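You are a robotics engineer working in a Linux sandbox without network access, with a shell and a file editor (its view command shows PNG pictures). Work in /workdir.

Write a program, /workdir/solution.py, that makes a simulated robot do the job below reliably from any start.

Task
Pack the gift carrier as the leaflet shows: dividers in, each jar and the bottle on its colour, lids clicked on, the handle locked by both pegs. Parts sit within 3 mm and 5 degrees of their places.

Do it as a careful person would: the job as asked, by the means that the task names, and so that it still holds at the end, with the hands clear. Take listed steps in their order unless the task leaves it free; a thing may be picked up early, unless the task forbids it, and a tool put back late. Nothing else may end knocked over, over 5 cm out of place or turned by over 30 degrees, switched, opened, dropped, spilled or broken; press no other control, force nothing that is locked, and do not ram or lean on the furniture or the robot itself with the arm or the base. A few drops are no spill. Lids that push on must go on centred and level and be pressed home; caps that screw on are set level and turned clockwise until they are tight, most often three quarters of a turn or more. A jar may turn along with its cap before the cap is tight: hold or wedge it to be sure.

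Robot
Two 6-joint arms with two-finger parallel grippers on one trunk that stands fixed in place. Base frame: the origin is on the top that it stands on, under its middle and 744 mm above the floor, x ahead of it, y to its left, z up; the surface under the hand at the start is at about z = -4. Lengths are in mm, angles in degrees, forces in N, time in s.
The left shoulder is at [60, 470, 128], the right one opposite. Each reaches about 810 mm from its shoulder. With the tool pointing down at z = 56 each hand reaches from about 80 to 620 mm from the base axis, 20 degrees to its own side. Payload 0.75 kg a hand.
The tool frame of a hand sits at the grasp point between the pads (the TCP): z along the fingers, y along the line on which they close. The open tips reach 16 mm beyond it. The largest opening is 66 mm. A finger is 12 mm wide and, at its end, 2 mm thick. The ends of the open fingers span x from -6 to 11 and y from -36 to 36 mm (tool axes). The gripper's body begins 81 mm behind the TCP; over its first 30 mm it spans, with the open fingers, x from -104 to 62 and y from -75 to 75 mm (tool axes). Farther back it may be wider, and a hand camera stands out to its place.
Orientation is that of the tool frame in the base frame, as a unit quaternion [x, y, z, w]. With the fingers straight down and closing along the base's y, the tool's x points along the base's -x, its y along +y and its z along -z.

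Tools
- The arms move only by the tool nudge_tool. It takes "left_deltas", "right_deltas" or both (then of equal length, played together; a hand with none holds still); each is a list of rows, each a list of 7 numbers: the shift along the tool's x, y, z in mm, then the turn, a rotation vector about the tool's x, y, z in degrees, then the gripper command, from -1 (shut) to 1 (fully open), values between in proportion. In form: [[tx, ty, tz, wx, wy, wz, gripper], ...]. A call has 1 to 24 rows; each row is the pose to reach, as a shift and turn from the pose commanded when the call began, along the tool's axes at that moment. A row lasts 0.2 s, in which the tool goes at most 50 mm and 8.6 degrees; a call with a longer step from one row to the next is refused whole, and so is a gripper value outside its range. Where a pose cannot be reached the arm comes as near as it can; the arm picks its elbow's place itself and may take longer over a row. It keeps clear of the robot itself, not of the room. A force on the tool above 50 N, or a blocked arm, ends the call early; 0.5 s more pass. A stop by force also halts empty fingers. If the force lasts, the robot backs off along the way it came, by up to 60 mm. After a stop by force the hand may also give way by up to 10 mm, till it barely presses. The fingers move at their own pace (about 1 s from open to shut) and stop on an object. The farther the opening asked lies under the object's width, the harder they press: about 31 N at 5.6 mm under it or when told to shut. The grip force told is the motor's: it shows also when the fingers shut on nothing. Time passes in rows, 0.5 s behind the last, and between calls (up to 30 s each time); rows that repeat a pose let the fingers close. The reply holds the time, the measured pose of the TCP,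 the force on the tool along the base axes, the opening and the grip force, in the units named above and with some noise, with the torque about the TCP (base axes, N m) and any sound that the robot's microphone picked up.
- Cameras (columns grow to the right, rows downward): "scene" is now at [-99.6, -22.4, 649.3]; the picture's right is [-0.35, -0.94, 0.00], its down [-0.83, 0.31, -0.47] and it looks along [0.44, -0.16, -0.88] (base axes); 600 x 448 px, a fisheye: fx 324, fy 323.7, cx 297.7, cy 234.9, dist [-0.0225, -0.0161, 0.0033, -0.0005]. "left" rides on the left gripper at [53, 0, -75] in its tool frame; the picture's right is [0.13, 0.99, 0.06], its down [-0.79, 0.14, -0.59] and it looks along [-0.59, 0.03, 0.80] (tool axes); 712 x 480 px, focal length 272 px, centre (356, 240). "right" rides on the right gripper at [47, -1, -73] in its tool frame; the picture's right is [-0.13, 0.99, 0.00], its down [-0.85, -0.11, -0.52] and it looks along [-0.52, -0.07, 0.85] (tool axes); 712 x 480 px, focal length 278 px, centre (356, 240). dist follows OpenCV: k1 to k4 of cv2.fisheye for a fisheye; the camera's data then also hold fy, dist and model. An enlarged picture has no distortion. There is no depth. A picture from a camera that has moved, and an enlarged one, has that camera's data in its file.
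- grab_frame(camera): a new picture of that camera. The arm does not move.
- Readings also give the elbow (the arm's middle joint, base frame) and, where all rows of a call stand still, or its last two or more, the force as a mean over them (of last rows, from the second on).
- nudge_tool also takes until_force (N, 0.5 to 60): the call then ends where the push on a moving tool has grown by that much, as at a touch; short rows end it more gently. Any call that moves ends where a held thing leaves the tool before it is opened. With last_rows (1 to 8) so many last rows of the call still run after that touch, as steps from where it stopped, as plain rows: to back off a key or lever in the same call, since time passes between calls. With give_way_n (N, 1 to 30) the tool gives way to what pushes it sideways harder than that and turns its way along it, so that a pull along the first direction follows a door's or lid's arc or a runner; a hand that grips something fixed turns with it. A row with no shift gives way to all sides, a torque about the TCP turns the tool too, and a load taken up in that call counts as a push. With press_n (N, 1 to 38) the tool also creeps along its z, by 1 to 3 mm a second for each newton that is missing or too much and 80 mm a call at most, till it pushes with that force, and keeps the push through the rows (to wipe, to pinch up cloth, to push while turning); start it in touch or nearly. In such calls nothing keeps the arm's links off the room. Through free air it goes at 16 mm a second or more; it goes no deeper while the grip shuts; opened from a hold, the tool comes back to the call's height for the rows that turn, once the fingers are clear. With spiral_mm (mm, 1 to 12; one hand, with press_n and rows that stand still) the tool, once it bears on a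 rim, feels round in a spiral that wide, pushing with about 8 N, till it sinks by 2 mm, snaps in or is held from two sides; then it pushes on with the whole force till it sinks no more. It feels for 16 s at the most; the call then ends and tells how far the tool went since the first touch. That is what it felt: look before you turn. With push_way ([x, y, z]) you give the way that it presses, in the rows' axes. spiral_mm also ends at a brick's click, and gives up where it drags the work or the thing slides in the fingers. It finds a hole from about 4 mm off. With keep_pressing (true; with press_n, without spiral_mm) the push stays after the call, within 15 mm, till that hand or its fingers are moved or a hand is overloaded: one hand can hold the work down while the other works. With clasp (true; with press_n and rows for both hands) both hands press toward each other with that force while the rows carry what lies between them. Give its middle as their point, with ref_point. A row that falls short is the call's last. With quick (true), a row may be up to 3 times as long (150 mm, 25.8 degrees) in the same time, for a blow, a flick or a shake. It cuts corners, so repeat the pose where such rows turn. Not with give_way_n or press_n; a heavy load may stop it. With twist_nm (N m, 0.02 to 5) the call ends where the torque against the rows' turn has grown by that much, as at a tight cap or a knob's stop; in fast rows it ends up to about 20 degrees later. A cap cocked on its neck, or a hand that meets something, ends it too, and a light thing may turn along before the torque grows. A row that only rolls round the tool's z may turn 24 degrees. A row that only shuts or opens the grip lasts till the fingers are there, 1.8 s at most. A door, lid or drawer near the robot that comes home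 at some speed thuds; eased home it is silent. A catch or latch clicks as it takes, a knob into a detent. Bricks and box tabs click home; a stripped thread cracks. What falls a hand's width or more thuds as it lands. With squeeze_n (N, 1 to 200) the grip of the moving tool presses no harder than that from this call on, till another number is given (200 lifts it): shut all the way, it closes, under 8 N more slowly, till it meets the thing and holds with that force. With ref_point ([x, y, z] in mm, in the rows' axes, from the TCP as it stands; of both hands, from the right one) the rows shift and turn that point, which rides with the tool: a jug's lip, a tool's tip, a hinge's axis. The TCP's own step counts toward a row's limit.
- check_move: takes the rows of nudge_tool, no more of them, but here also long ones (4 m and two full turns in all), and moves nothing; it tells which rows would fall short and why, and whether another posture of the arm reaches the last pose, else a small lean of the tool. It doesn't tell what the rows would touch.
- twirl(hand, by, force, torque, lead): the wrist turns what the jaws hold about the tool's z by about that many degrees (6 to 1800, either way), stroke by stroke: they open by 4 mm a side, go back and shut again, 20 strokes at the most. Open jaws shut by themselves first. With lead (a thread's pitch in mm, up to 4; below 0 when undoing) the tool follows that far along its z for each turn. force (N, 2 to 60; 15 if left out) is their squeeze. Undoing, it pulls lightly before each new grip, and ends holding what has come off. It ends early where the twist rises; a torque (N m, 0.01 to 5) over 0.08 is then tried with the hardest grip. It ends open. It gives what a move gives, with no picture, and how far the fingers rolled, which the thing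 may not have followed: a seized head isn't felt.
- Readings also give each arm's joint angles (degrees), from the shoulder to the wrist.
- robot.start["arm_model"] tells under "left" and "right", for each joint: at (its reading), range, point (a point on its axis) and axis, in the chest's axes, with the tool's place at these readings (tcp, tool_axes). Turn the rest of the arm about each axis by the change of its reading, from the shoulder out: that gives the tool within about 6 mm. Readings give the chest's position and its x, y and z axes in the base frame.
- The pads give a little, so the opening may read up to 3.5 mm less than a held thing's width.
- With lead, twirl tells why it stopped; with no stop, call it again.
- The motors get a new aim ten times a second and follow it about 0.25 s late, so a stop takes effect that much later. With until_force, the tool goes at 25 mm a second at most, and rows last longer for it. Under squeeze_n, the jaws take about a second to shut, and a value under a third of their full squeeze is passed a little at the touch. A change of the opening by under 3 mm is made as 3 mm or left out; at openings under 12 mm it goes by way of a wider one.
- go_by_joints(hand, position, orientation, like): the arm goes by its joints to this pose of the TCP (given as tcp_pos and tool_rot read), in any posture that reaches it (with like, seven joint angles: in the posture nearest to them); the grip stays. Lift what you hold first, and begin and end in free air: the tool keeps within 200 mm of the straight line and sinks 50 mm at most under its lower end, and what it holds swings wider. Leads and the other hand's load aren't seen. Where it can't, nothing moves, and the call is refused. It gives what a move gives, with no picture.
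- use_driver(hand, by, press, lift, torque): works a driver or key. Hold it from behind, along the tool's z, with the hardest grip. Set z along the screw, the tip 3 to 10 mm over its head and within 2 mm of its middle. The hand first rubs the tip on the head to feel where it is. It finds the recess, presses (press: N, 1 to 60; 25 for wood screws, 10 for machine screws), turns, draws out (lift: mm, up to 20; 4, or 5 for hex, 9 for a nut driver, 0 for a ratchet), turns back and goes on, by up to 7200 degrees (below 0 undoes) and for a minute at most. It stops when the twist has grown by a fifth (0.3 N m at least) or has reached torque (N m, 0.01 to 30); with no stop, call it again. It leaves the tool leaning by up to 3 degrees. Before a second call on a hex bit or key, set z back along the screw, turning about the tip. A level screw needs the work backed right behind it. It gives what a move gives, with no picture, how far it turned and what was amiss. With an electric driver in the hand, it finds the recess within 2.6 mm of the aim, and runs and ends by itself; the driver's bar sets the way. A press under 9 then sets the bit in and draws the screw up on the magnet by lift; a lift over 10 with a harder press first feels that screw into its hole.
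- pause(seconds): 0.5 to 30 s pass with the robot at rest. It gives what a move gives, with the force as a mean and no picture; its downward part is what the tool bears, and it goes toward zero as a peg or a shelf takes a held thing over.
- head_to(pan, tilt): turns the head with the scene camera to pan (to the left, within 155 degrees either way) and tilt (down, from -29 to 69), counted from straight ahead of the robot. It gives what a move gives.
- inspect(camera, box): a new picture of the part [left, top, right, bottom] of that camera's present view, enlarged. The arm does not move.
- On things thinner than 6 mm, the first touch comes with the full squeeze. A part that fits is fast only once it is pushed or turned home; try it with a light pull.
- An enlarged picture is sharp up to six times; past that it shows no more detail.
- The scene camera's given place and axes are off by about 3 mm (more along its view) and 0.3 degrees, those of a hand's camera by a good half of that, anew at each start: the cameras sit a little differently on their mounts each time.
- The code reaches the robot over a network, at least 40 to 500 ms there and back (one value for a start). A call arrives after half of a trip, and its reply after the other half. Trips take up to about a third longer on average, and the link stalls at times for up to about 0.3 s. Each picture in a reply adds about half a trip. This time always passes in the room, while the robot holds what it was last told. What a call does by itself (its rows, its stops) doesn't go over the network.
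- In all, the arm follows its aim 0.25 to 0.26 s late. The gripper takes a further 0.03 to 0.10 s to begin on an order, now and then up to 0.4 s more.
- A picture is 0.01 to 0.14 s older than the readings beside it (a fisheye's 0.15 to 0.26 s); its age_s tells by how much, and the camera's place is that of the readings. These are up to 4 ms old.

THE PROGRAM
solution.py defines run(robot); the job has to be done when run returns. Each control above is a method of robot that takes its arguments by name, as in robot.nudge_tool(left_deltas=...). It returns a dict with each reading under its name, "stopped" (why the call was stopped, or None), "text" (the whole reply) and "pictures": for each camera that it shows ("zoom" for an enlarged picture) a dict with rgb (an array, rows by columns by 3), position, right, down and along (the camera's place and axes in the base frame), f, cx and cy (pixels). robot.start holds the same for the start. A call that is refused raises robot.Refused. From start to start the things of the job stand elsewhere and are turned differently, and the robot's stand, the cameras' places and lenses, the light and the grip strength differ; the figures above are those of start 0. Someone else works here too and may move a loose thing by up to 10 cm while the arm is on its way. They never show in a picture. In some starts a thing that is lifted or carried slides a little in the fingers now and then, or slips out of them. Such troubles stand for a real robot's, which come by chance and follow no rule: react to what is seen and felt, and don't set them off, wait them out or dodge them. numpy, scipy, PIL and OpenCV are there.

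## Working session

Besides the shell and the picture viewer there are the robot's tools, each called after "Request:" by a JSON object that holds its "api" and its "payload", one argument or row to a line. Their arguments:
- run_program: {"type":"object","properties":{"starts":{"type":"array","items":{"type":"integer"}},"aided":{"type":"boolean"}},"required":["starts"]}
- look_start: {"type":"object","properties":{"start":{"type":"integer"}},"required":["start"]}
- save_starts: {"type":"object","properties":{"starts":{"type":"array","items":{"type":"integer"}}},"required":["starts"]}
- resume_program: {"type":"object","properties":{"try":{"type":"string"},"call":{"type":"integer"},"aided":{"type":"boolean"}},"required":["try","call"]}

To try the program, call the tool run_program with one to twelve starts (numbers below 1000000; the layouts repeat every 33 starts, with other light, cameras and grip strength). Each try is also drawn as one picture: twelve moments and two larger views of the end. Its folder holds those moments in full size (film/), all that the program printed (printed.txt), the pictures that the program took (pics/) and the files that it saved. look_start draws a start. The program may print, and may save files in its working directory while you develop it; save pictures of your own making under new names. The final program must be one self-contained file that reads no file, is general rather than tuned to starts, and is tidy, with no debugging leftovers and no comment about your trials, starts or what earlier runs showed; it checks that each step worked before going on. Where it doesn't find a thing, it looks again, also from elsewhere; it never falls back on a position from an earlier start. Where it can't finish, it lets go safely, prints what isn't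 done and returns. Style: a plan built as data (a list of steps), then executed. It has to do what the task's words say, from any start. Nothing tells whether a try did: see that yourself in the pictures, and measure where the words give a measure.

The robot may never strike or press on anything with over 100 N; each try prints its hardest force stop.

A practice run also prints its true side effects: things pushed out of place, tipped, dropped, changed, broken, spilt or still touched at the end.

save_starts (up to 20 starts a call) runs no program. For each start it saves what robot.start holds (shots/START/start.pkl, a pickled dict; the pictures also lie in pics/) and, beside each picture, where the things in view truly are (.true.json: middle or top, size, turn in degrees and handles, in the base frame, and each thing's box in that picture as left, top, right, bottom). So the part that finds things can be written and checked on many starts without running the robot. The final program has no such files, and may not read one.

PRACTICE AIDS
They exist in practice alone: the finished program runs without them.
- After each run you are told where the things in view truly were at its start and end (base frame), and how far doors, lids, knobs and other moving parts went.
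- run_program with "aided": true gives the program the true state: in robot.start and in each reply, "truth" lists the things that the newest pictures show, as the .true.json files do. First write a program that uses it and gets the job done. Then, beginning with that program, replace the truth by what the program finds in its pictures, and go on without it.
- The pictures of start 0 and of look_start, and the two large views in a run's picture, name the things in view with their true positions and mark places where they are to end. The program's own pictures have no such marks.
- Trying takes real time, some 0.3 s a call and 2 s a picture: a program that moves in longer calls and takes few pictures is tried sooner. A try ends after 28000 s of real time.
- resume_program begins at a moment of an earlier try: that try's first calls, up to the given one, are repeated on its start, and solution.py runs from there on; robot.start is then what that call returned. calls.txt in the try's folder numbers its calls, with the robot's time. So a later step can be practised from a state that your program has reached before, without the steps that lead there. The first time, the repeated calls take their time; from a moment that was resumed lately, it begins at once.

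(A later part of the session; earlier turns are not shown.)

```bash
cd /workdir && cat src/h_hands.py
```

```text
# ---------------------------------------------------------------- taking, carrying and seating

TOOL_DOUBT = spread(0.7, 0.7, 0.5, 0.15, 0.15, 0.2)
PEG_HOME, WELL_PLACED, MISS_ALLOWED, TURN_ALLOWED, TURN_DOUBT = 1.9, 2.3, 3.0, 5.0, 3.5


class Unseen(Setback):
    """The fingers hold a thing, but the cameras do not tell how."""


def travel(scene, arm, T):
    """Take a hand to a pose, with the other one out of the way unless it holds a thing out."""
    if not scene.other(arm).held:
        park(scene, scene.other(arm))
    arm.drop_fix()
    arm.move(route(scene, arm, T))


def park(scene, arm):
    arm.drop_fix()
    if not arm.parked():
        arm.move(route(scene, arm, arm.home))


def study_arms(scene, views):
    """Look at the carrier from many postures, and so learn where the hands truly are."""
    shots = []
    for arm in scene.arms:
        for T in viewpoints(scene, arm, 7):
            travel(scene, arm, T)
            shots.append((arm, arm.view(), arm.q))
    for arm in scene.arms:
        park(scene, arm)
    for priors in ([spread(9, 9, 9, 3, 3, 3), spread(3, 3, 3, 1, 1, 1)], [spread(3, 3, 3, 1, 1, 1)]):
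        looks = []
        for arm, view, q in shots:
            view.frame = camera = Frame(arm.footing @ forward(arm.side, q + arm.offsets) @ arm.camera.T)
            for prior in priors:
                covariances, shares = fit([view], [scene.carrier], {camera: prior}, scene.things)
            if shares[scene.carrier][0] > SURE:
                looks.append((arm, q, inv(scene.carrier.W) @ camera.W, covariances[camera]))
        scene.calibrate(looks, views)
    if min(sum(look[0] is arm for look in looks) for arm in scene.arms) < 3:
        raise Setback("the hands' cameras do not show the carrier well enough")


def top_of(scene, thing, up=EZ):
    return max((apply(part.W, part.shape.corners()) @ up).max() for part in scene.group(thing))


def empty_hand(arm):
    arm.held, arm.pads.T = None, shift(*PAD)


def check_hold(scene, arm):
    """Raise a setback if the fingers have shut on nothing."""
    thing = arm.held
    if thing and arm.gap < max(0.8 * arm.hold.width - 4, 2):
        thing.fallen = True
        scene.forget(thing)
        empty_hand(arm)
        raise Setback(f"the {thing.kind} has left the fingers")


def locate(scene, arm, thing):
    """Find, with the hand's camera, just where the hand is against a thing that rests. Gives the view."""
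    views, before = [arm.view()], thing.T
    if thing.fallen:
        views.append(scene.zoom_on([thing], 30))
    for coarse, reach in ((True, 4.0), (False, 1.5)):
        priors = {thing: scene.resting(thing, reach, 1.0), arm.tool: spread(0.3, 0.3, 1.0, 0.3, 0.3, 0.1)}
        share, count = fit(views, scene.group(thing), priors, scene.solids(), coarse)[1][thing]
    if share < SURE or count < 20:
        thing.T, thing.doubts = before, thing.doubts + 1
        thing.fallen |= thing.doubts > 1
        arm.drop_fix()
        raise Setback(f"the {thing.kind} is not where it was seen")
    if thing.fallen:
        scene.raise_to_table(thing)
    arm.keep_fix()
    return views[0]


def check_neighbours(scene, view, thing):
    """Raise a setback, once for each, if things that might now be in the hand's way have left their places."""
    near = [other for other in scene.loose() if other is not thing and not other.doubts
            and other.shape.distance(apply(inv(other.W), [thing.W[:3, 3]]))[0] < 150]
    gone = near and scene.gone([view, scene.zoom_on(near)], near, 0.45)
    if gone:
        for other in gone:
            other.doubts += 1
        raise Setback(f"a {gone[0].kind} nearby is not where it was seen")


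def way_out(scene, thing):
    """The direction in which a part comes free: upward, unless it is a peg in its hole."""
    pinned = thing.kind == "peg" and scene.carrier.shape.distance(
        apply(inv(scene.carrier.W) @ thing.W, thing.shape.points)).min() < -1.5
    return thing.W[:3, :3] @ PARTS["peg"].out if pinned else EZ


def take(scene, carry):
    """Grip a thing, and lift it or have the other hand leave it."""
    arm, giver, thing, hold = carry.arm, scene.other(carry.arm), carry.thing, carry.hold
    arm.tried.append(thing.W @ carry.taken)
    arm.opening = opening_at(scene, hold, thing.W)
    if arm.opening < arm.gap - 3:
        arm.fingers(arm.opening)
    up = retreat(thing.W @ carry.taken)
    rise = top_of(scene, thing, up) + 32 - (thing.W @ carry.taken)[:3, 3] @ up
    travel(scene, arm, shift(*up * (rise + 10 * thing.fallen)) @ thing.W @ carry.taken)
    check_neighbours(scene, locate(scene, arm, thing), thing)
    if scene.clearance([thing.W @ carry.taken], arm.points(), [thing], table=False)[0] < -1:
        raise Setback(f"the {thing.kind} needs another hold")
    arm.settle(shift(*up * (rise - 10)) @ thing.W @ carry.taken, hold.room / 8)
    arm.settle(thing.W @ carry.taken, 0.8)
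    arm.fingers(0)
    if not hold.width - 4.5 < arm.gap < hold.width + 2.5:
        raise Setback(f"the fingers did not shut on the {thing.kind}")
    thing.attach(arm.pads)
    thing.T = thing.T @ carry.taken @ inv(carry.left)
    squared = inv(arm.pads.T) @ inv(carry.left)
    thing.T = pose(squared[:3, :3], (thing.T[0, 3], squared[1, 3], thing.T[2, 3]))
    arm.held, arm.hold, thing.fallen = thing, hold, False
    if giver.held:
        empty_hand(giver)
        giver.fingers(giver.hold.width + giver.hold.room)
        giver.glide(giver.tool.T @ shift(z=-60), free=False)
    else:
        arm.glide(shift(*30 * way_out(scene, thing)) @ arm.tool.T, free=False)
    check_hold(scene, arm)


def look_at_carrier(scene, also=()):
    """A view from the scene camera, with the carrier fitted to it, and one from each hand.
    Those of parked hands are enlarged, and fitted to the carrier."""
    carrier, before = scene.carrier, scene.carrier.T
    things = [*scene.group(carrier), *also]
    views = [scene.zoom_on(things)]
    share, count = fit(views, [carrier], {carrier: scene.resting(carrier, 3.5, 0.05)}, scene.things)[1][carrier]
    if share < SURE or count < 30:
        carrier.T = before
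        if count >= 30:
            raise Setback("the carrier is not where it was seen")
    for arm in scene.arms:
        if not arm.parked():
            views.append(arm.view())
            continue
        view = scene.zoom_on(things, arm=arm)
        share, count = fit([view], [carrier], {view.frame: PARKED_DOUBT}, scene.things)[1][carrier]
        if share > SURE and count > 60:
            views.append(view)
    return views


def watch(scene, arm, seat, reach=1.0):
    """Find just how the held thing lies in the fingers and against its seat.
    The farther it seems to have slid, the clearer the pictures have to show it."""
    thing, carrier = arm.held, scene.carrier
    check_hold(scene, arm)
    views = look_at_carrier(scene, [thing]) if seat.parent else [arm.view(), scene.zoom_on([thing])]
    load, before, fits = scene.group(thing), arm.pads.T, {}
    for stage, wider in enumerate((reach, reach, 2, 4)):
        if stage < 2 or max(fits) < 0.6:
            arm.pads.T = before
            priors = {arm.pads: spread(3 * wider, 0.7 * reach, 3 * wider, 1.5 * reach, 5 * wider, reach)}
            shares = fit(views, load, priors, scene.things, coarse=stage > 0)[1]
            between_pads = thing.shape.distance(apply(inv(thing.W) @ arm.tool.T, [PAD]))[0] < 3
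            fits[between_pads * max(shares.values())[0] - 0.025 * stage] = arm.pads.T
    if max(fits) < 0.45:
        arm.pads.T = before
        raise Unseen(f"the {thing.kind} is not to be seen in the fingers")
    arm.pads.T = fits[max(fits)]
    if seat.parent:
        priors.update({carrier: scene.resting(carrier, 1.0, 0.05), arm.tool: TOOL_DOUBT})
        if seat.parent is not carrier:
            priors[seat.parent] = scene.resting(seat.parent, 1.0, 0.1)
    fit(views, [*load, *seat.chain()[1:]], priors, scene.things, coarse=False)
    arm.keep_fix()


def open_hand(arm, parent):
    """Let go of the held thing, which from now on rides on parent."""
    arm.held.attach(parent)
    empty_hand(arm)
    arm.fingers(arm.hold.width + min(arm.hold.room, ROOM_TO_LEAVE))


def rise_over(scene, arm, thing):
    arm.glide(shift(z=top_of(scene, thing) + 32 - arm.tool.T[2, 3]) @ arm.tool.T, free=False)


def let_go(scene, arm, parent=None):
    thing = arm.held
    open_hand(arm, parent)
    rise_over(scene, arm, thing)


def set_down(scene, arm, place):
    """Put the held thing on the table."""
    thing = arm.held

    def tool_at(height):
        return shift(z=height) @ place @ inv(thing.W) @ arm.tool.T

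    travel(scene, arm, tool_at(15))
    with contextlib.suppress(Unseen):
        watch(scene, arm, Frame(place), 0.25)
    arm.glide(tool_at(-1.5), 2, free=False)
    arm.relax()
    let_go(scene, arm)
    thing.T = pose(place[:3, :3], (*thing.T[:2, 3], thing.shape.laid(place[:3, :3], scene.level)[2, 3]))
    thing.fallen = lean(place) > 30
    locate(scene, arm, thing)


def hold_out(scene, arm, place):
    """Hold the thing in the air, for the other hand to take."""
    travel(scene, arm, place @ inv(arm.held.W) @ arm.tool.T)
    with contextlib.suppress(Unseen):
        watch(scene, arm, Frame(place))
    arm.held.fallen = True


def tool_for(arm, seat, height, aside=(0, 0, 0)):
    """The pose of the tool that has the held part so far out of its seat."""
    return seat.W @ shift(*PARTS[arm.held.kind].out * height + aside) @ inv(arm.held.W) @ arm.tool.T


def way_left(thing, seat):
    corners = thing.shape.corners()
    return ((apply(inv(seat.W) @ thing.W, corners) - corners) @ PARTS[thing.kind].out).max()


def check_drag(scene, before):
    if norm(between(before, scene.carrier.T) * (1, 1, 1, 2, 2, 2)) > 4:
        raise Setback("the carrier is being pushed along")


def pass_mouth(scene, arm, seat, mouth):
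    """Try lightly, again and again, till the held part gets past a height at which it may catch."""
    thing, before = arm.held, scene.carrier.T
    part, rng = PARTS[thing.kind], np.random.default_rng(len(arm.tried))
    for attempt in range(12):
        aside = np.cross(part.out, rng.normal(size=3)) * min(0.1 * attempt, 0.7)
        arm.settle(tool_for(arm, seat, mouth + 3, aside), part.play, 3)
        arm.glide(tool_for(arm, seat, mouth - 6, aside), 2, free=False)
        watch(scene, arm, seat, 0.5)
        if way_left(thing, seat) < mouth - 2:
            return
        check_drag(scene, before)
        arm.glide(tool_for(arm, seat, mouth + 9), 4, free=False)
        if norm(rotvec(arm.pads.T)) > 25:
            break
    raise Setback(f"the {thing.kind} does not go in")


def enter(scene, arm, seat):
    """Bring the held part to its seat and lead it in."""
    mouths = np.multiply(PARTS[arm.held.kind].mouths, scene.scale)
    travel(scene, arm, tool_for(arm, seat, mouths[0] + 12))
    watch(scene, arm, seat)
    for mouth in mouths:
        pass_mouth(scene, arm, seat, mouth)


def slide(scene, arm, seat, height, leeway, push=0):
    """Slide the held part on, in short strokes, down to some height over its seat, easing it where it binds."""
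    thing, before = arm.held, scene.carrier.T
    out, rng = PARTS[thing.kind].out, np.random.default_rng(0)
    for attempt in range(6):
        aside = np.cross(out, rng.normal(size=3)) * min(0.5 * attempt, 1.5)
        way = way_left(thing, seat) - height
        for goal in np.linspace(height + way, height, int(abs(way) / 12) + 2)[1:]:
            arm.glide(tool_for(arm, seat, goal, aside), 3, free=False)
            if way_left(thing, seat) > goal + 6:
                break
        else:
            if push:
                arm.move([tool_for(arm, seat, height - 1, aside)] * 2, -push * seat.W[:3, :3] @ out, free=False)
            if way_left(thing, seat) < height + leeway:
                return
        arm.glide(tool_for(arm, seat, way_left(thing, seat) + 4), 3, free=False)
        watch(scene, arm, seat, 0.6)
        check_drag(scene, before)
    raise Setback(f"the {thing.kind} does not go home")


def centre(arm, seat):
    """Lift the held jar or bottle a little and stand it down again, till it is in the middle of its cell."""
    aside, floor = np.zeros(3), np.clip(between(seat.W, arm.held.W)[2] - 1, -0.5, 1.5)
    for attempt in range(8):
        miss = between(seat.W, arm.held.W)[:3] * (1, 1, 0)
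        if norm(miss) < 0.7 + 0.07 * attempt:
            break
        if attempt:
            aside -= 0.5 * miss
        arm.glide(tool_for(arm, seat, floor + 5, aside), 3)
        arm.glide(tool_for(arm, seat, floor, aside), 2, free=False)


def slot_in(scene, arm, seat):
    """Seat a divider or the handle."""
    enter(scene, arm, seat)
    slide(scene, arm, seat, 0, 3, push=4)
    arm.relax()
    let_go(scene, arm, scene.carrier)


def stand_in(scene, arm, seat):
    """Stand a jar or the bottle in its cell."""
    enter(scene, arm, seat)
    slide(scene, arm, seat, -0.5, 5)
    centre(arm, seat)
    let_go(scene, arm, scene.carrier)


def poking(arm, point, direction):
    """The present pose of the tool on the held part, shifted so that shut fingers would touch it at a point."""
    hold = inv(arm.held.W) @ arm.tool.T
    tips = apply(hold, [TIP - 5.5 * EX, TIP + 5.5 * EX])
    weights = np.exp(2 * (tips - tips.mean(0)) @ direction)
    return shift(*point - weights @ tips / weights.sum()) @ hold


def click_on(scene, arm, seat):
    """Set a lid on its jar, and press on its middle with the shut fingers, harder and harder, till it clicks."""
    lid = arm.held
    arm.sounds = ""
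    enter(scene, arm, seat)
    jar = seat.parent
    arm.settle(tool_for(arm, seat, 3.5, between(jar.W, jar.seat.W)[:3] * (1, 1, 0)), 0.8, 2)
    touching = seat.W @ poking(arm, lid.shape.bounds()[1] * EZ, -EZ)
    open_hand(arm, jar)
    lid.T = seat.T
    arm.glide(shift(z=9) @ touching, free=False)
    arm.fingers(0)
    arm.settle(shift(z=5) @ touching, 1.5)
    for force in (5, 12, 19, 26, 32, 37, 42):
        if not clicked(arm):
            arm.move([touching] * 3, -force * EZ, free=False)
    arm.relax()
    rise_over(scene, arm, lid)
    arm.fingers(40)
    if not clicked(arm):
        lid.attach(None)
        lid.fallen = True
        raise Setback("the lid does not click")


def clicked(arm):
    return "snap" in arm.sounds or "click" in arm.sounds


def pin_in(scene, arm, seat):
    """Put a peg most of the way in, let go, and nudge it home with the shut fingers."""
    peg = arm.held
    enter(scene, arm, seat)
    slide(scene, arm, seat, 4.5, 3)
    low, high = peg.shape.bounds()
    touching = poking(arm, np.array([low[0], 0, (low[2] + high[2]) / 2]), EX)
    arm.relax()
    open_hand(arm, scene.carrier)
    for beyond in (2, 4, 6):
        arm.settle(seat.W @ shift(-13) @ touching, 1.2)
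        arm.fingers(0)
        arm.glide(seat.W @ shift(beyond) @ touching, 2, free=False)
        arm.glide(seat.W @ shift(-10) @ touching, free=False)
        arm.fingers(40)
        peg.T = seat.T @ shift(-1.5)
        if measure(scene, look_at_carrier(scene), peg, arm)[0] < PEG_HOME:
            break
    rise_over(scene, arm, peg)


def nearest_like(thing, seat):
    """Of the poses in which a part would look as in a seat, the one nearest to its own."""
    period = KINDS[thing.kind].period
    turn = heading(inv(seat.W) @ thing.W)
    return seat.T @ pose(rz(turn if period < 180 else turn - wrap(turn, period)))


def measure(scene, views, thing, arm=None):
    """How far, in mm and in degrees, a part that was let go is from its seat, which it cannot lie below."""
    carrier, seat = scene.carrier, nearest_like(thing, thing.seat)
    priors = {thing: spread(1.5, 0.7, 1.5, 2, 2, 1), carrier: scene.resting(carrier, 0.5, 0.05)}
    if thing.kind in ("jar", "bottle"):
        thing.T = pose(seat[:3, :3], (*thing.T[:2, 3], seat[2, 3]))
        priors[thing] = scene.resting(thing, 1.5, 0.2)
    elif "divider" in thing.kind:
        thing.T = seat @ twist(between(seat, thing.T) * (0, 0, 1, 0, 1, 0))
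        priors[thing] = spread(0.3, 0.5, 0.8, 1, 1, 0.4)
    fit(views, scene.group(thing), {thing: priors[thing]}, scene.things)
    if arm:
        priors[arm.tool] = TOOL_DOUBT
    shares = fit(views, [*scene.group(thing), carrier], priors, scene.things, coarse=False)[1]
    if any(share < 0.4 and count > 15 for share, count in shares.values()):
        return np.inf, np.inf
    middle = shift(*thing.shape.bounds().mean(0))
    miss = between(seat @ middle, thing.T @ middle)
    miss[2] = max(miss[2], 0)
    return norm(miss[:3]), norm(miss[3:])
```

```bash
cd /workdir && cat src/g_ways.py src/e_arm.py
```

```text
# ---------------------------------------------------------------- choosing holds and ways

# For each kind: where the finger tips may hold it (x, z, turn, width between the pads), the heights over its seat
# at which it meets a narrow mouth, the way out of the seat along its own axes, and how far off it may be at a mouth.
Part = namedtuple("Part", "holds mouths out play")
PARTS = {
    "long divider": Part([(x, 18, 0, 8) for x in (0, -12, 12)], [34], EZ, 0.5),
    "short divider": Part([(x, 18, 0, 8) for x in (-20, 20, -32, 32)], [34, 16.6], EZ, 0.5),
    "jar": Part([(0, 37.5, 0, 44)], [34], EZ, 2.0),
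    "bottle": Part([(0, 44, 0, 44)], [34], EZ, 2.0),
    "lid": Part([(0, 4, 0, 45)], [11.5], EZ, 0.6),
    "handle": Part([(x, 113, 0, 24) for x in (0, -30, 30)], [36], EZ, 0.6),
    "peg": Part([(-11, 3, 0, 16), (-11, 3, 180, 16), (0, 3, 90, 38.5), (0, 3, 270, 38.5)], [20.6], -EX, 0.8),
}
TILTS = (0, 12, -12, 16, 20, 24, -24, 28, 33, -33, 40, -40, 48, -48)
TIP = PAD + 4 * EZ
ROOM_TO_TAKE, ROOM_TO_LEAVE, ROOM_IN_NOTCH = 12.0, 7.0, 5.0
MEETING_HEIGHT = 170.0

# A hold: the tool's pose in the part's frame, the width between the pads, how much wider they may open,
# and whether the part can be seated with it.
Hold = namedtuple("Hold", "cost T width room seats", defaults=[False])
# A carry: the like poses of a hold in which a thing is taken and is left, and where it is left.
Carry = namedtuple("Carry", "cost arm thing hold taken left place")


def upright_holds(kind, scale):
    for (x, z, yaw, width), tilt in itertools.product(PARTS[kind].holds, TILTS):
        height = z * scale + 4 * np.cos(tilt * RAD) + 5.5 * abs(np.sin(tilt * RAD))
        pads = pose(down(yaw, tilt), (x * scale, 0, height))
        cost = (tilt / 30) ** 2 / 2 + abs(x) / 50 + yaw % 180 / 60
        yield Hold(cost, pads @ shift(*-PAD), width * scale, ROOM_TO_TAKE, seats=True)


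def rescue_holds(kind, scale):
    """Holds for a fallen part: slanting ones, with which a quarter turn round the pads stands it up,
    and square ones, to shift it or to hold it out to the other hand."""
    flat = [down(90, 90) @ rz(90) @ ry(tilt) for tilt in (0, 25, -25)]
    tips = {
        "long divider": [*((down(90, tilt), (0, -1.2, 24), 50.4, ROOM_IN_NOTCH) for tilt in (45, 90)),
                         *((R, (x, 0.3, 17), 34, ROOM_TO_TAKE) for R in flat for x in (0, -55, 55, -75, 75))],
        "short divider": [*((down(90, 90), (x, -1, 6), 55.7, ROOM_IN_NOTCH) for x in (-32.6, 32.6)),
                          *((R, (x, 0.3, 17), 34, ROOM_TO_TAKE) for R in flat for x in (-22, 22, -45, 45))],
        "handle": [*((down(90, tilt), (x, 6, 58), 6, ROOM_TO_TAKE) for x in (-109, 109) for tilt in (45, 90)),
                   *((R, (x, 5, 119), 13, ROOM_TO_TAKE) for R in flat for x in (0, -40, 40))],
        "jar": [(down(0, tilt), (9, 0, 26), 44, ROOM_TO_TAKE) for tilt in (36, 45, 54, 72, 90, 110, 135)],
        "bottle": [(down(0, tilt), (9, 0, 32), 44, ROOM_TO_TAKE) for tilt in (36, 45, 54, 72, 90, 110, 135)],
        "lid": [(down(0, tilt), (3, 0, z), 45, ROOM_TO_TAKE) for tilt, z in ((45, 6), (90, 7), (135, 9))],
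        "peg": [(down(0, -tilt), (-13, 0, 6.5), 16, ROOM_TO_TAKE) for tilt in (45, 75, -75)],
    }
    for (R, tip, width, room), roll in itertools.product(tips[kind], (0, 180)):
        T = pose(R @ rz(roll), np.multiply(tip, scale)) @ shift(*-TIP)
        yield Hold(2 * (ROOM_TO_TAKE - room), T, width * scale, room)


def opening_at(scene, hold, T):
    """How wide the fingers open to take a part at T: in the carrier there is less room."""
    cramped = scene.carrier.shape.distance(apply(inv(scene.carrier.W), [T[:3, 3]]))[0] < 5
    return min(hold.width + hold.room, hold.width + ROOM_TO_LEAVE if cramped else OPEN)


def tightness(gaps):
    """A cost of the gaps round the hand at nine stages of its way, from the hold outward."""
    return np.where(gaps > 0.6, (5, 4, 3, 4, 5, 6, 6, 6, 6) / np.clip(gaps, 0.6, 25), np.inf).sum(-1)


def reach_cost(scene, arm, thing, hold, T, seated=False, ignore=()):
    """The cost of the best of the like poses of a hold on a part at T, and that pose; one tried before costs more.
    The hand comes down from above, and at a seat it goes the last stroke the way the part goes in."""
    part = PARTS[thing.kind]
    grips = np.array(turned(360, KINDS[thing.kind].period, hold.T))
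    up = np.array([[retreat(grip)] for grip in T @ grips])
    back = T[:3, :3] @ part.out * (part.mouths[0] + 12) if seated else 45 * up
    poses = np.repeat((T @ grips)[:, None], 9, axis=1)
    poses[..., :3, 3] += back * np.c_[[0, 1, 2, 3, 3, 3, 3, 3, 3]] / 3 + up * np.c_[[0, 0, 0, 0, 14, 30, 55, 80, 110]]
    cost = hold.cost + arm.strain(poses[:, [0, 3, 5]], 6, 110).mean(1)
    for earlier in arm.tried:
        cost += 4 * (norm((poses[:, 0] - earlier) * (100, 100, 100, 1), axis=(1, 2)) < 15)
    best, points = (np.inf, None), hand_points(opening_at(scene, hold, T))
    least = cost + tightness((poses[..., 2, :3] @ points.T).min(-1) + poses[..., 2, 3] - scene.level)
    for i in np.argsort(least):
        if least[i] + 0.3 < best[0]:
            total = cost[i] + tightness(scene.clearance(poses[i], points, [thing, arm.tool, *ignore]))
            best = (total, grips[i]) if total < best[0] else best
    return best


def reach_costs(scene, thing, T, seated=False, ignore=(), like=()):
    """Cost, pose, arm and hold, for each arm and each hold of a part at T.
    Holds that are impossible in all of the like lists are not looked at."""
    holds = [*upright_holds(thing.kind, scene.scale), *(rescue_holds(thing.kind, scene.scale) if thing.fallen else ())]
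    now, entries = np.allclose(T, thing.W), []
    if not now:
        ignore = [*ignore, *(arm.tool for arm in scene.arms)]
    for i, (arm, hold) in enumerate(itertools.product(scene.arms, holds)):
        useless = now and arm.held or seated and not hold.seats or like and all(np.isinf(each[i][0]) for each in like)
        cost, grip = (np.inf, None) if useless else reach_cost(scene, arm, thing, hold, T, seated, ignore)
        entries.append((cost, grip, arm, hold))
    return entries


def cheapest(carries):
    return min(carries, key=lambda carry: carry.cost, default=Carry(np.inf, *[None] * 6))


def best_carry(thing, starts, ends, place=None):
    return cheapest(Carry(take + leave, arm, thing, hold, taken, left, place)
                    for (take, taken, arm, hold), (leave, left, _, _) in zip(starts, ends))


def free_places(scene, thing, near, room, number=3, attitude=UPRIGHT, height=0.0):
    """Poses on the table, not far from a point, where the part would have most room."""
    period = KINDS[thing.kind].period if attitude is UPRIGHT else 360
    rests = np.array(turned(period, 45, thing.shape.laid(attitude, height)))
    footprint = apply(inv(rests[0]), apply(rests[0], thing.shape.points[::4]) * (1, 1, 0) + 5 * EZ)
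    places = []
    for x, y in itertools.product(range(60, 500, 30), range(-390, 400, 30)):
        poses = shift(x, y, scene.level) @ rests
        gaps = scene.clearance(poses, footprint, [thing], room, table=False)
        good = gaps > max(15, 0.6 * gaps.max())
        if good.any():
            places.append((gaps[good].mean() - 0.06 * norm((x, y) - np.array(near)), (x, y), poses[good]))
    chosen = {}
    for _, spot, poses in sorted(places, key=lambda place: -place[0]):
        if len(chosen) < number and all(norm(np.subtract(spot, other)) > 70 for other in chosen):
            chosen[spot] = poses
    return [T for poses in chosen.values() for T in poses]


def carry_to_meet(scene, thing, start):
    """The best carry, from this start, to a place in the air where the other hand can take the part over."""
    take, taken, giver, hold = start
    taker, sign, points = scene.other(giver), SIDES[giver.side], hand_points(OPEN)
    grips = np.array([inv(taken) @ T for each in upright_holds(thing.kind, scene.scale)
                      for T in turned(360, max(KINDS[thing.kind].period, 45), each.T)])
    gaps = np.array([giver.hand.shape.distance(apply(T, points)).min() for T in grips])
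    grips, gaps = grips[gaps > 5], gaps[gaps > 5]
    offers = np.array([pose(down(-sign * yaw, tilt) @ rz(roll), (x, y, scene.level + MEETING_HEIGHT))
                       for x, y, yaw, tilt, roll in itertools.product((200, 290), (-50, 50), (50, 75, 100),
                                                                      (30, 45, 60, 75), range(0, 360, 30))])
    offers = offers[giver.strain(offers, 10) < 3]
    takings = offers[:, None] @ grips
    costs = giver.strain(offers)[:, None] + taker.strain(takings, 14) + 100 / gaps
    costs[sign * takings[..., 1, 2] < 0.4] = np.inf
    load = np.vstack([points, apply(inv(taken), thing.shape.points)])
    for i, j in zip(*np.unravel_index(np.argsort(costs, axis=None)[:200], costs.shape)):
        if min(scene.clearance([offers[i]], load, [thing]), scene.clearance([takings[i, j]], points, [thing])) > 20:
            return Carry(take + costs[i, j] + 10, giver, thing, hold, taken, taken, offers[i] @ inv(taken))
    return cheapest([])


def carry_upright(scene, thing, starts):
    """The best carry that stands a fallen part up, holds it out to the other hand, or lays it on its side."""
    near = thing.W[:2, 3]
    stands = [(reach_costs(scene, thing, place), place) for place in free_places(scene, thing, near, 60, 5)]
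    options = [best_carry(thing, starts, *stand) for stand in stands]
    for start in sorted(starts, key=lambda entry: entry[0]):
        if start[0] + 14 < cheapest(options).cost and thing.parent is None:
            options.append(carry_to_meet(scene, thing, start))
    if cheapest(options).cost > 36:
        for place in free_places(scene, thing, near, 60, 5, KINDS[thing.kind].toppled):
            stop = reach_costs(scene, thing, place)
            first = best_carry(thing, starts, stop, place)
            second = cheapest(best_carry(thing, stop, *stand) for stand in stands)
            options.append(first._replace(cost=max(first.cost, min(second.cost, 30)) + 16))
    return cheapest(options)


def carry_toward(scene, thing, seat, ignore=()):
    """The best carry to a seat, or to a place from where a new hold gets there."""
    starts, ends = reach_costs(scene, thing, thing.W, False, ignore), reach_costs(scene, thing, seat, True, ignore)
    options = [best_carry(thing, starts, ends)]
    if options[0].cost > 22 and all(np.isfinite([entry[0] for entry in costs]).any() for costs in (starts, ends)):
        for place in free_places(scene, thing, (140, 0), 45):
            stop = reach_costs(scene, thing, place, like=(starts, ends))
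            first = best_carry(thing, starts, stop, place)
            options.append(first._replace(cost=max(first.cost, best_carry(thing, stop, ends).cost) + 8))
        if thing.fallen and cheapest(options).cost > 26:
            first = carry_upright(scene, thing, starts)
            options.append(first._replace(cost=first.cost + 12))
    return cheapest(options)


def plan_carry(scene, thing, seat):
    """The next carry that helps to get a part to its seat; it may be of a neighbour that is in the way."""
    options = [carry_toward(scene, thing, seat)]
    for other in scene.loose("handle", "bottle", "jar", "lid", "peg"):
        near = other.shape.distance(apply(inv(other.W), [thing.W[:3, 3], seat[:3, 3]])).min() < 150
        if options[0].cost > 23 and near and other is not thing and not other.fallen and thing.parent is None:
            eased = carry_toward(scene, thing, seat, [other]).cost + 18
            if eased < options[0].cost:
                starts = reach_costs(scene, other, other.W)
                for place in free_places(scene, other, other.W[:2, 3], 130):
                    aside = best_carry(other, starts, reach_costs(scene, other, place, like=[starts]), place)
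                    options.append(aside._replace(cost=eased + 0.1 * aside.cost))
    return cheapest(options)


def next_carry(scene, things, seat):
    """The best carry for any of these like parts; one that has fallen is fetched first."""
    for fallen in (True, False):
        carry = cheapest(plan_carry(scene, thing, seat) for thing in things if thing.fallen == fallen)
        if np.isfinite(carry.cost):
            return carry
    raise Setback(f"no hand can take the {things[0].kind} to its place")


def within_reach(arm, T):
    """The pose, shifted toward or away from the shoulder as little as is needed to reach it."""
    away = unit((T[:3, 3] - HAND * T[:3, 2] - shoulder(arm.side))[:2])
    nearby = (shift(*d * away) @ T for d in sorted(range(-120, 130, 8), key=abs))
    return next((P for P in nearby if np.isfinite(arm.strain(P))), T)


def swing(arm, A, B, inward):
    """Poses from A to B round the shoulder, drawn inward halfway, turning the way the wrist can."""
    a, b, centre = arm.joints(A), arm.joints(B), shoulder(arm.side)
    turn = (b[0] - b[5]) - (a[0] - a[5])
    turn += rotvec(B[:3, :3] @ (rz(turn) @ A[:3, :3]).T)[2]
    rest = rotvec((rz(turn) @ A[:3, :3]).T @ B[:3, :3])
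    ends = [complex(*(T[:2, 3] - centre[:2])) for T in (A, B)]
    bearings, radii = np.angle(ends), np.abs(ends)
    length = norm([np.ptp(bearings) * radii.max(), np.ptp(radii) + 3 * abs(inward), A[2, 3] - B[2, 3]])
    poses = []
    for s in np.linspace(0, 1, int(max(length / 26, abs(turn) / 7, norm(rest) / 5)) + 2):
        radius = radii @ (1 - s, s) - inward * np.sin(np.pi * s)
        at = radius * np.exp(1j * bearings @ (1 - s, s)) + complex(*centre[:2])
        height = (1 - s) * A[2, 3] + s * B[2, 3]
        poses.append(pose(rz(s * turn) @ A[:3, :3] @ rot(s * rest), (at.real, at.imag, height)))
    return poses


def route(scene, arm, B):
    """The lowest clear way from where the tool is to B: up, across and down."""
    A, points, ignore = arm.tool.T, arm.points(), [arm.tool]
    hang = -min((points @ T[2, :3]).min() for T in (A, B))
    lowest = scene.level + hang + (35 if arm.held else 115)
    for room, height, inward in itertools.product((16, 8), np.arange(lowest, 340, 15), (0, 70, -70, 150)):
        C, D = (within_reach(arm, shift(z=height - T[2, 3]) @ T) if T[2, 3] < height else T for T in (A, B))
        up, across, drop = straight(A, C, 14), swing(arm, C, D, inward), straight(D, B, 14)
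        across[1:-1] = [within_reach(arm, T) for T in across[1:-1]]
        if (np.isfinite(arm.strain(np.array(across[1:]))).all()
                and scene.clearance(across, points, ignore, room).min() >= room
                and scene.clearance(up + drop, points, ignore, 2).min() > 0):
            return up + across[1:] + drop[:-1] + straight(([D] + drop)[-2], B, 7)
    raise Setback(f"the {arm.side} hand finds no clear way")


def viewpoints(scene, arm, number):
    """Postures, as unlike as can be, from which the hand's camera sees the whole carrier."""
    centre = scene.carrier.W[:3, 3]
    ahead = unit((centre - shoulder(arm.side)) * (1, 1, 0))
    corners = apply(scene.carrier.W, scene.carrier.shape.corners())
    poses = []
    for yaw, tilt, back, aside, height in itertools.product(range(0, 360, 20), (-25, 0, 25, 40), (0, 50, 100, 160, 230),
                                                            (-130, -60, 0, 60, 130), (165, 215)):
        T = pose(down(yaw, tilt), centre - back * ahead + aside * np.cross(EZ, ahead) + height * EZ)
        c = apply(inv(T @ arm.camera.T), corners)
        across, downward = (c[:, :2] / np.maximum(c[:, 2:], 1)).T
        if abs(across).max() < 1.0 and -0.8 < downward.min() and downward.mean() < -0.2:
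            poses.append(T)
    poses = np.array(poses)
    poses = poses[(arm.strain(poses, 6) < 2.5) & (scene.clearance(poses, hand_points(OPEN)) > 24)]
    joints = arm.joints(poses) * (2, 1.5, 1, 1.5, 1, 1)
    chosen = [int(joints[:, 5].argmin())]
    while len(chosen) < number:
        chosen.append(int(norm(joints[:, None] - joints[chosen], axis=2).min(1).argmax()))
    return poses[sorted(chosen, key=lambda i: joints[i, 5])]


def lookouts(scene, arm):
    """Poses from which the hand's camera looks over its side of the table."""
    poses = []
    for bearing, far in ((0, 300), (35, 430), (40, 250), (70, 430), (85, 250)):
        yaw = -bearing * SIDES[arm.side]
        poses.append(pose(down(yaw, -5), shoulder(arm.side) + rz(yaw) @ (far, 0, 100)))
    return [T for T in poses if scene.clearance([T], hand_points(OPEN))[0] > 24]


# ---------------------------------------------------------------- moving a soft arm

OPEN = 66.0
STIFFNESS = np.array([85, 265, 240, 57, 110, 25]) * RAD


class Setback(Exception):
    """Something did not go as planned; the step may be tried again."""


class Arm:
    """One arm. Its motors rest off their aims by a sag and a friction play, which are learnt as it
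    moves; its readings are off by errors that are found from the hand camera's pictures."""

    def __init__(self, robot, side):
        self.robot, self.side = robot, side
        self.home = pose(down(-100 * SIDES[side], 38), (310, 325 if side == "left" else -370, 320))
        self.offsets, self.footing, self.fix = np.zeros(6), np.eye(4), np.eye(4)
        self.tool = Frame(np.eye(4))
        self.pads = Frame(shift(*PAD), self.tool)
        self.hand = Thing("hand", hand_shape(), np.eye(4), self.tool)
        self.held, self.hold, self.opening, self.sounds = None, None, OPEN, ""
        self.pushing, self.tried = np.zeros(6), []
        self.play, self.doubt = np.zeros(12), spread(*[0.15] * 6, *[0.06] * 6)
        self.read(robot.start)
        self.aim = self.tool.T.copy()
        self.lens = robot.start["pictures"][side]
        self.told_mount = inv(self.aim) @ camera_pose(self.lens)
        self.camera = Frame(self.told_mount.copy(), self.tool)

    def read(self, reply):
        self.gap = reply[self.side + "_finger_gap"]
        self.sounds += str(reply.get("heard") or "")
        turn = Rotation.from_quat(reply[self.side + "_tool_rot"]).as_matrix()
        self.stand_at(pose(turn, reply[self.side + "_tcp_pos"]))

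    def stand_at(self, reading):
        self.q = inverse(self.side, reading)
        self.tool.T = self.fix @ self.model()

    def model(self):
        return self.footing @ forward(self.side, self.q + self.offsets)

    def keep_fix(self):
        """Take the tool's frame, as pictures have just placed it, as right for this neighbourhood."""
        self.fix = rigid(self.tool.T @ inv(self.model()))

    def drop_fix(self):
        self.fix, self.tool.T = np.eye(4), self.model()

    def joints(self, T):
        return inverse(self.side, inv(self.fix @ self.footing) @ T) - self.offsets

    def strain(self, T, spare=0.0, room=122.0):
        """A cost of tool poses; it is infinite where a joint has less than spare to go,
        or where the hand has less than room from the axis of the arm's foot."""
        at = OUTLINE @ T[..., :3, :3].swapaxes(-1, -2) + T[..., None, :3, 3] - shoulder(self.side)
        at[..., 2] = np.maximum(at[..., 2] + 40, 0)
        gap = norm(at, axis=-1).min(-1)
        crowding = np.where(gap > room, (np.maximum(140 - gap, 0) / 7) ** 2, np.inf)
        return strain(self.side, self.joints(T), spare) + crowding

    def lag(self, q, ways):
        """How far the aims lie from the joints when these last moved in the given ways."""
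        load = gravity(self.side, q)
        sag = -load * (0, 0.17, 0.1, 0.8, 0.6, 0)
        friction = np.array([0.15, 0.15 + 0.1 * abs(load[1]), 0.1 + 0.08 * abs(load[2]), 0.1, 0.14, 0.15])
        return sag + self.play[:6] + ways * (friction + self.play[6:])

    def learn(self, ways):
        moved = np.eye(6)[abs(ways) == 1]
        H = np.hstack([moved, moved * ways])
        back = moved @ inv(jacobian(self.side, self.q))
        noise = back @ spread(0.3, 0.3, 0.3, 0.15, 0.15, 0.15) @ back.T + 0.04 ** 2 * np.eye(len(H))
        gain = self.doubt @ H.T @ inv(H @ self.doubt @ H.T + noise)
        surprise = inverse(self.side, self.aim) - self.q - self.lag(self.q, ways)
        self.play += gain @ moved @ np.clip(surprise, -0.6, 0.6)
        self.doubt -= gain @ H @ self.doubt

    def send(self, aims):
        """Command these poses, one a row."""
        rows = [T for A, B in zip([self.aim, *aims], aims) for T in straight(A, B, 48, 8.3)]
        for first in range(0, len(rows), 24):
            part = rows[first:first + 24]
            deltas = [[*between(self.aim, T).tolist(), 2 * self.opening / OPEN - 1] for T in part]
            self.order(self.robot.nudge_tool, part[-1], **{self.side + "_deltas": deltas})

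    def order(self, control, aim, **arguments):
        """Make a call that moves the arm, and keep track of the pose that it commands."""
        try:
            reply = control(**arguments)
        except self.robot.Refused as refusal:
            raise Setback(f"the {self.side} arm refused a move: {refusal}") from refusal
        self.read(reply)
        self.aim = rigid(aim)
        if reply["stopped"]:
            self.aim = forward(self.side, self.q)
            raise Setback(f"the {self.side} arm was stopped: {reply['stopped']}")
        if "out of reach" in reply["text"]:
            self.aim = forward(self.side, self.q + self.lag(self.q, 0))
            raise Setback(f"the {self.side} arm fell short of a pose")

    def move(self, poses, push=(0, 0, 0), free=True):
        """Lead the tool through these poses, and end with a push (N) on what it touches."""
        path = self.joints(np.array(poses))
        ways = np.clip(np.diff([self.q, *path], axis=0) * len(path) / 0.06, -1, 1)
        torque = 1e-3 * jacobian(self.side, path[-1])[:3].T @ push / RAD
        beyond = np.linspace(self.pushing, torque / STIFFNESS, len(path) + 1)[1:]
        self.pushing = beyond[-1]
        far = min(norm(poses[-1][:3, 3] - self.tool.T[:3, 3]) + 3 * abs(path[-1] - self.q).max(), 250)
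        self.doubt += spread(*[0.02 + 0.0005 * far] * 6, *[0.008] * 6)
        self.send([forward(self.side, q + self.lag(q, way) + more) for q, way, more in zip(path, ways, beyond)])
        if free:
            self.learn(ways[-1])

    def glide(self, T, step=6.0, free=True):
        self.move(straight(self.tool.T, T, step, 2.5), free=free)

    def settle(self, T, within, step=6.0, tries=4):
        """Glide to a pose and correct till the tool is that near it, sideways."""
        for _ in range(tries):
            self.glide(T, step)
            miss, turn = self.tool.T[:3, 3] - T[:3, 3], rotvec(self.tool.T @ inv(T))
            if norm(miss) > 9:
                raise Setback(f"something holds the {self.side} hand back")
            if norm([*miss * (1, 1, 0.5), *turn * (0.5, 0.5, 1)]) < within:
                break

    def relax(self):
        """Stay, and push on nothing."""
        self.move([self.tool.T] * 2, free=False)

    def fingers(self, opening):
        self.opening = float(np.clip(opening, 0, OPEN))
        self.send([self.aim] * 2)
        self.doubt += spread(0, 0.08, 0.06, 0.05, 0.08, 0, *[0] * 6)

    def go_home_by_joints(self):
        """A move to a pose given outright, after which the commanded pose is known exactly."""
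        mirror = np.tile((-SIDES[self.side], 1), 3)
        self.order(self.robot.go_by_joints, self.home, hand=self.side, position=self.home[:3, 3].tolist(),
                   orientation=Rotation.from_matrix(self.home[:3, :3]).as_quat().tolist(),
                   like=np.insert(mirror * inverse(self.side, self.home), 2, 0).tolist())

    def parked(self):
        return norm(between(self.home, self.tool.T)) < 40

    def points(self):
        """Points on the hand and on what it holds, along the tool's axes."""
        points = [hand_points(max(self.gap, self.opening))]
        if self.held:
            points.append(apply(inv(self.tool.T) @ self.held.W, self.held.shape.points[::2]))
        return np.vstack(points)

    def blocks(self):
        """Convex blocks, in the world, that cover the arm."""
        _, points, _ = linkage(self.side, self.q + self.offsets)
        cube = patch(*[(-34, 34)] * 3)
        limbs = [np.vstack([cube + points[i], cube + points[i + 1]]) for i in (1, 2)]
        return [apply(self.tool.T, block) for block in hand_blocks(self.gap)] + limbs

    def view(self):
        picture = self.robot.grab_frame(camera=self.side)["pictures"][self.side]
        self.stand_at(camera_pose(picture) @ inv(self.told_mount))
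        view = View(picture, self.camera)
        view.cover(self.blocks()[:2], 5)
        return view
```

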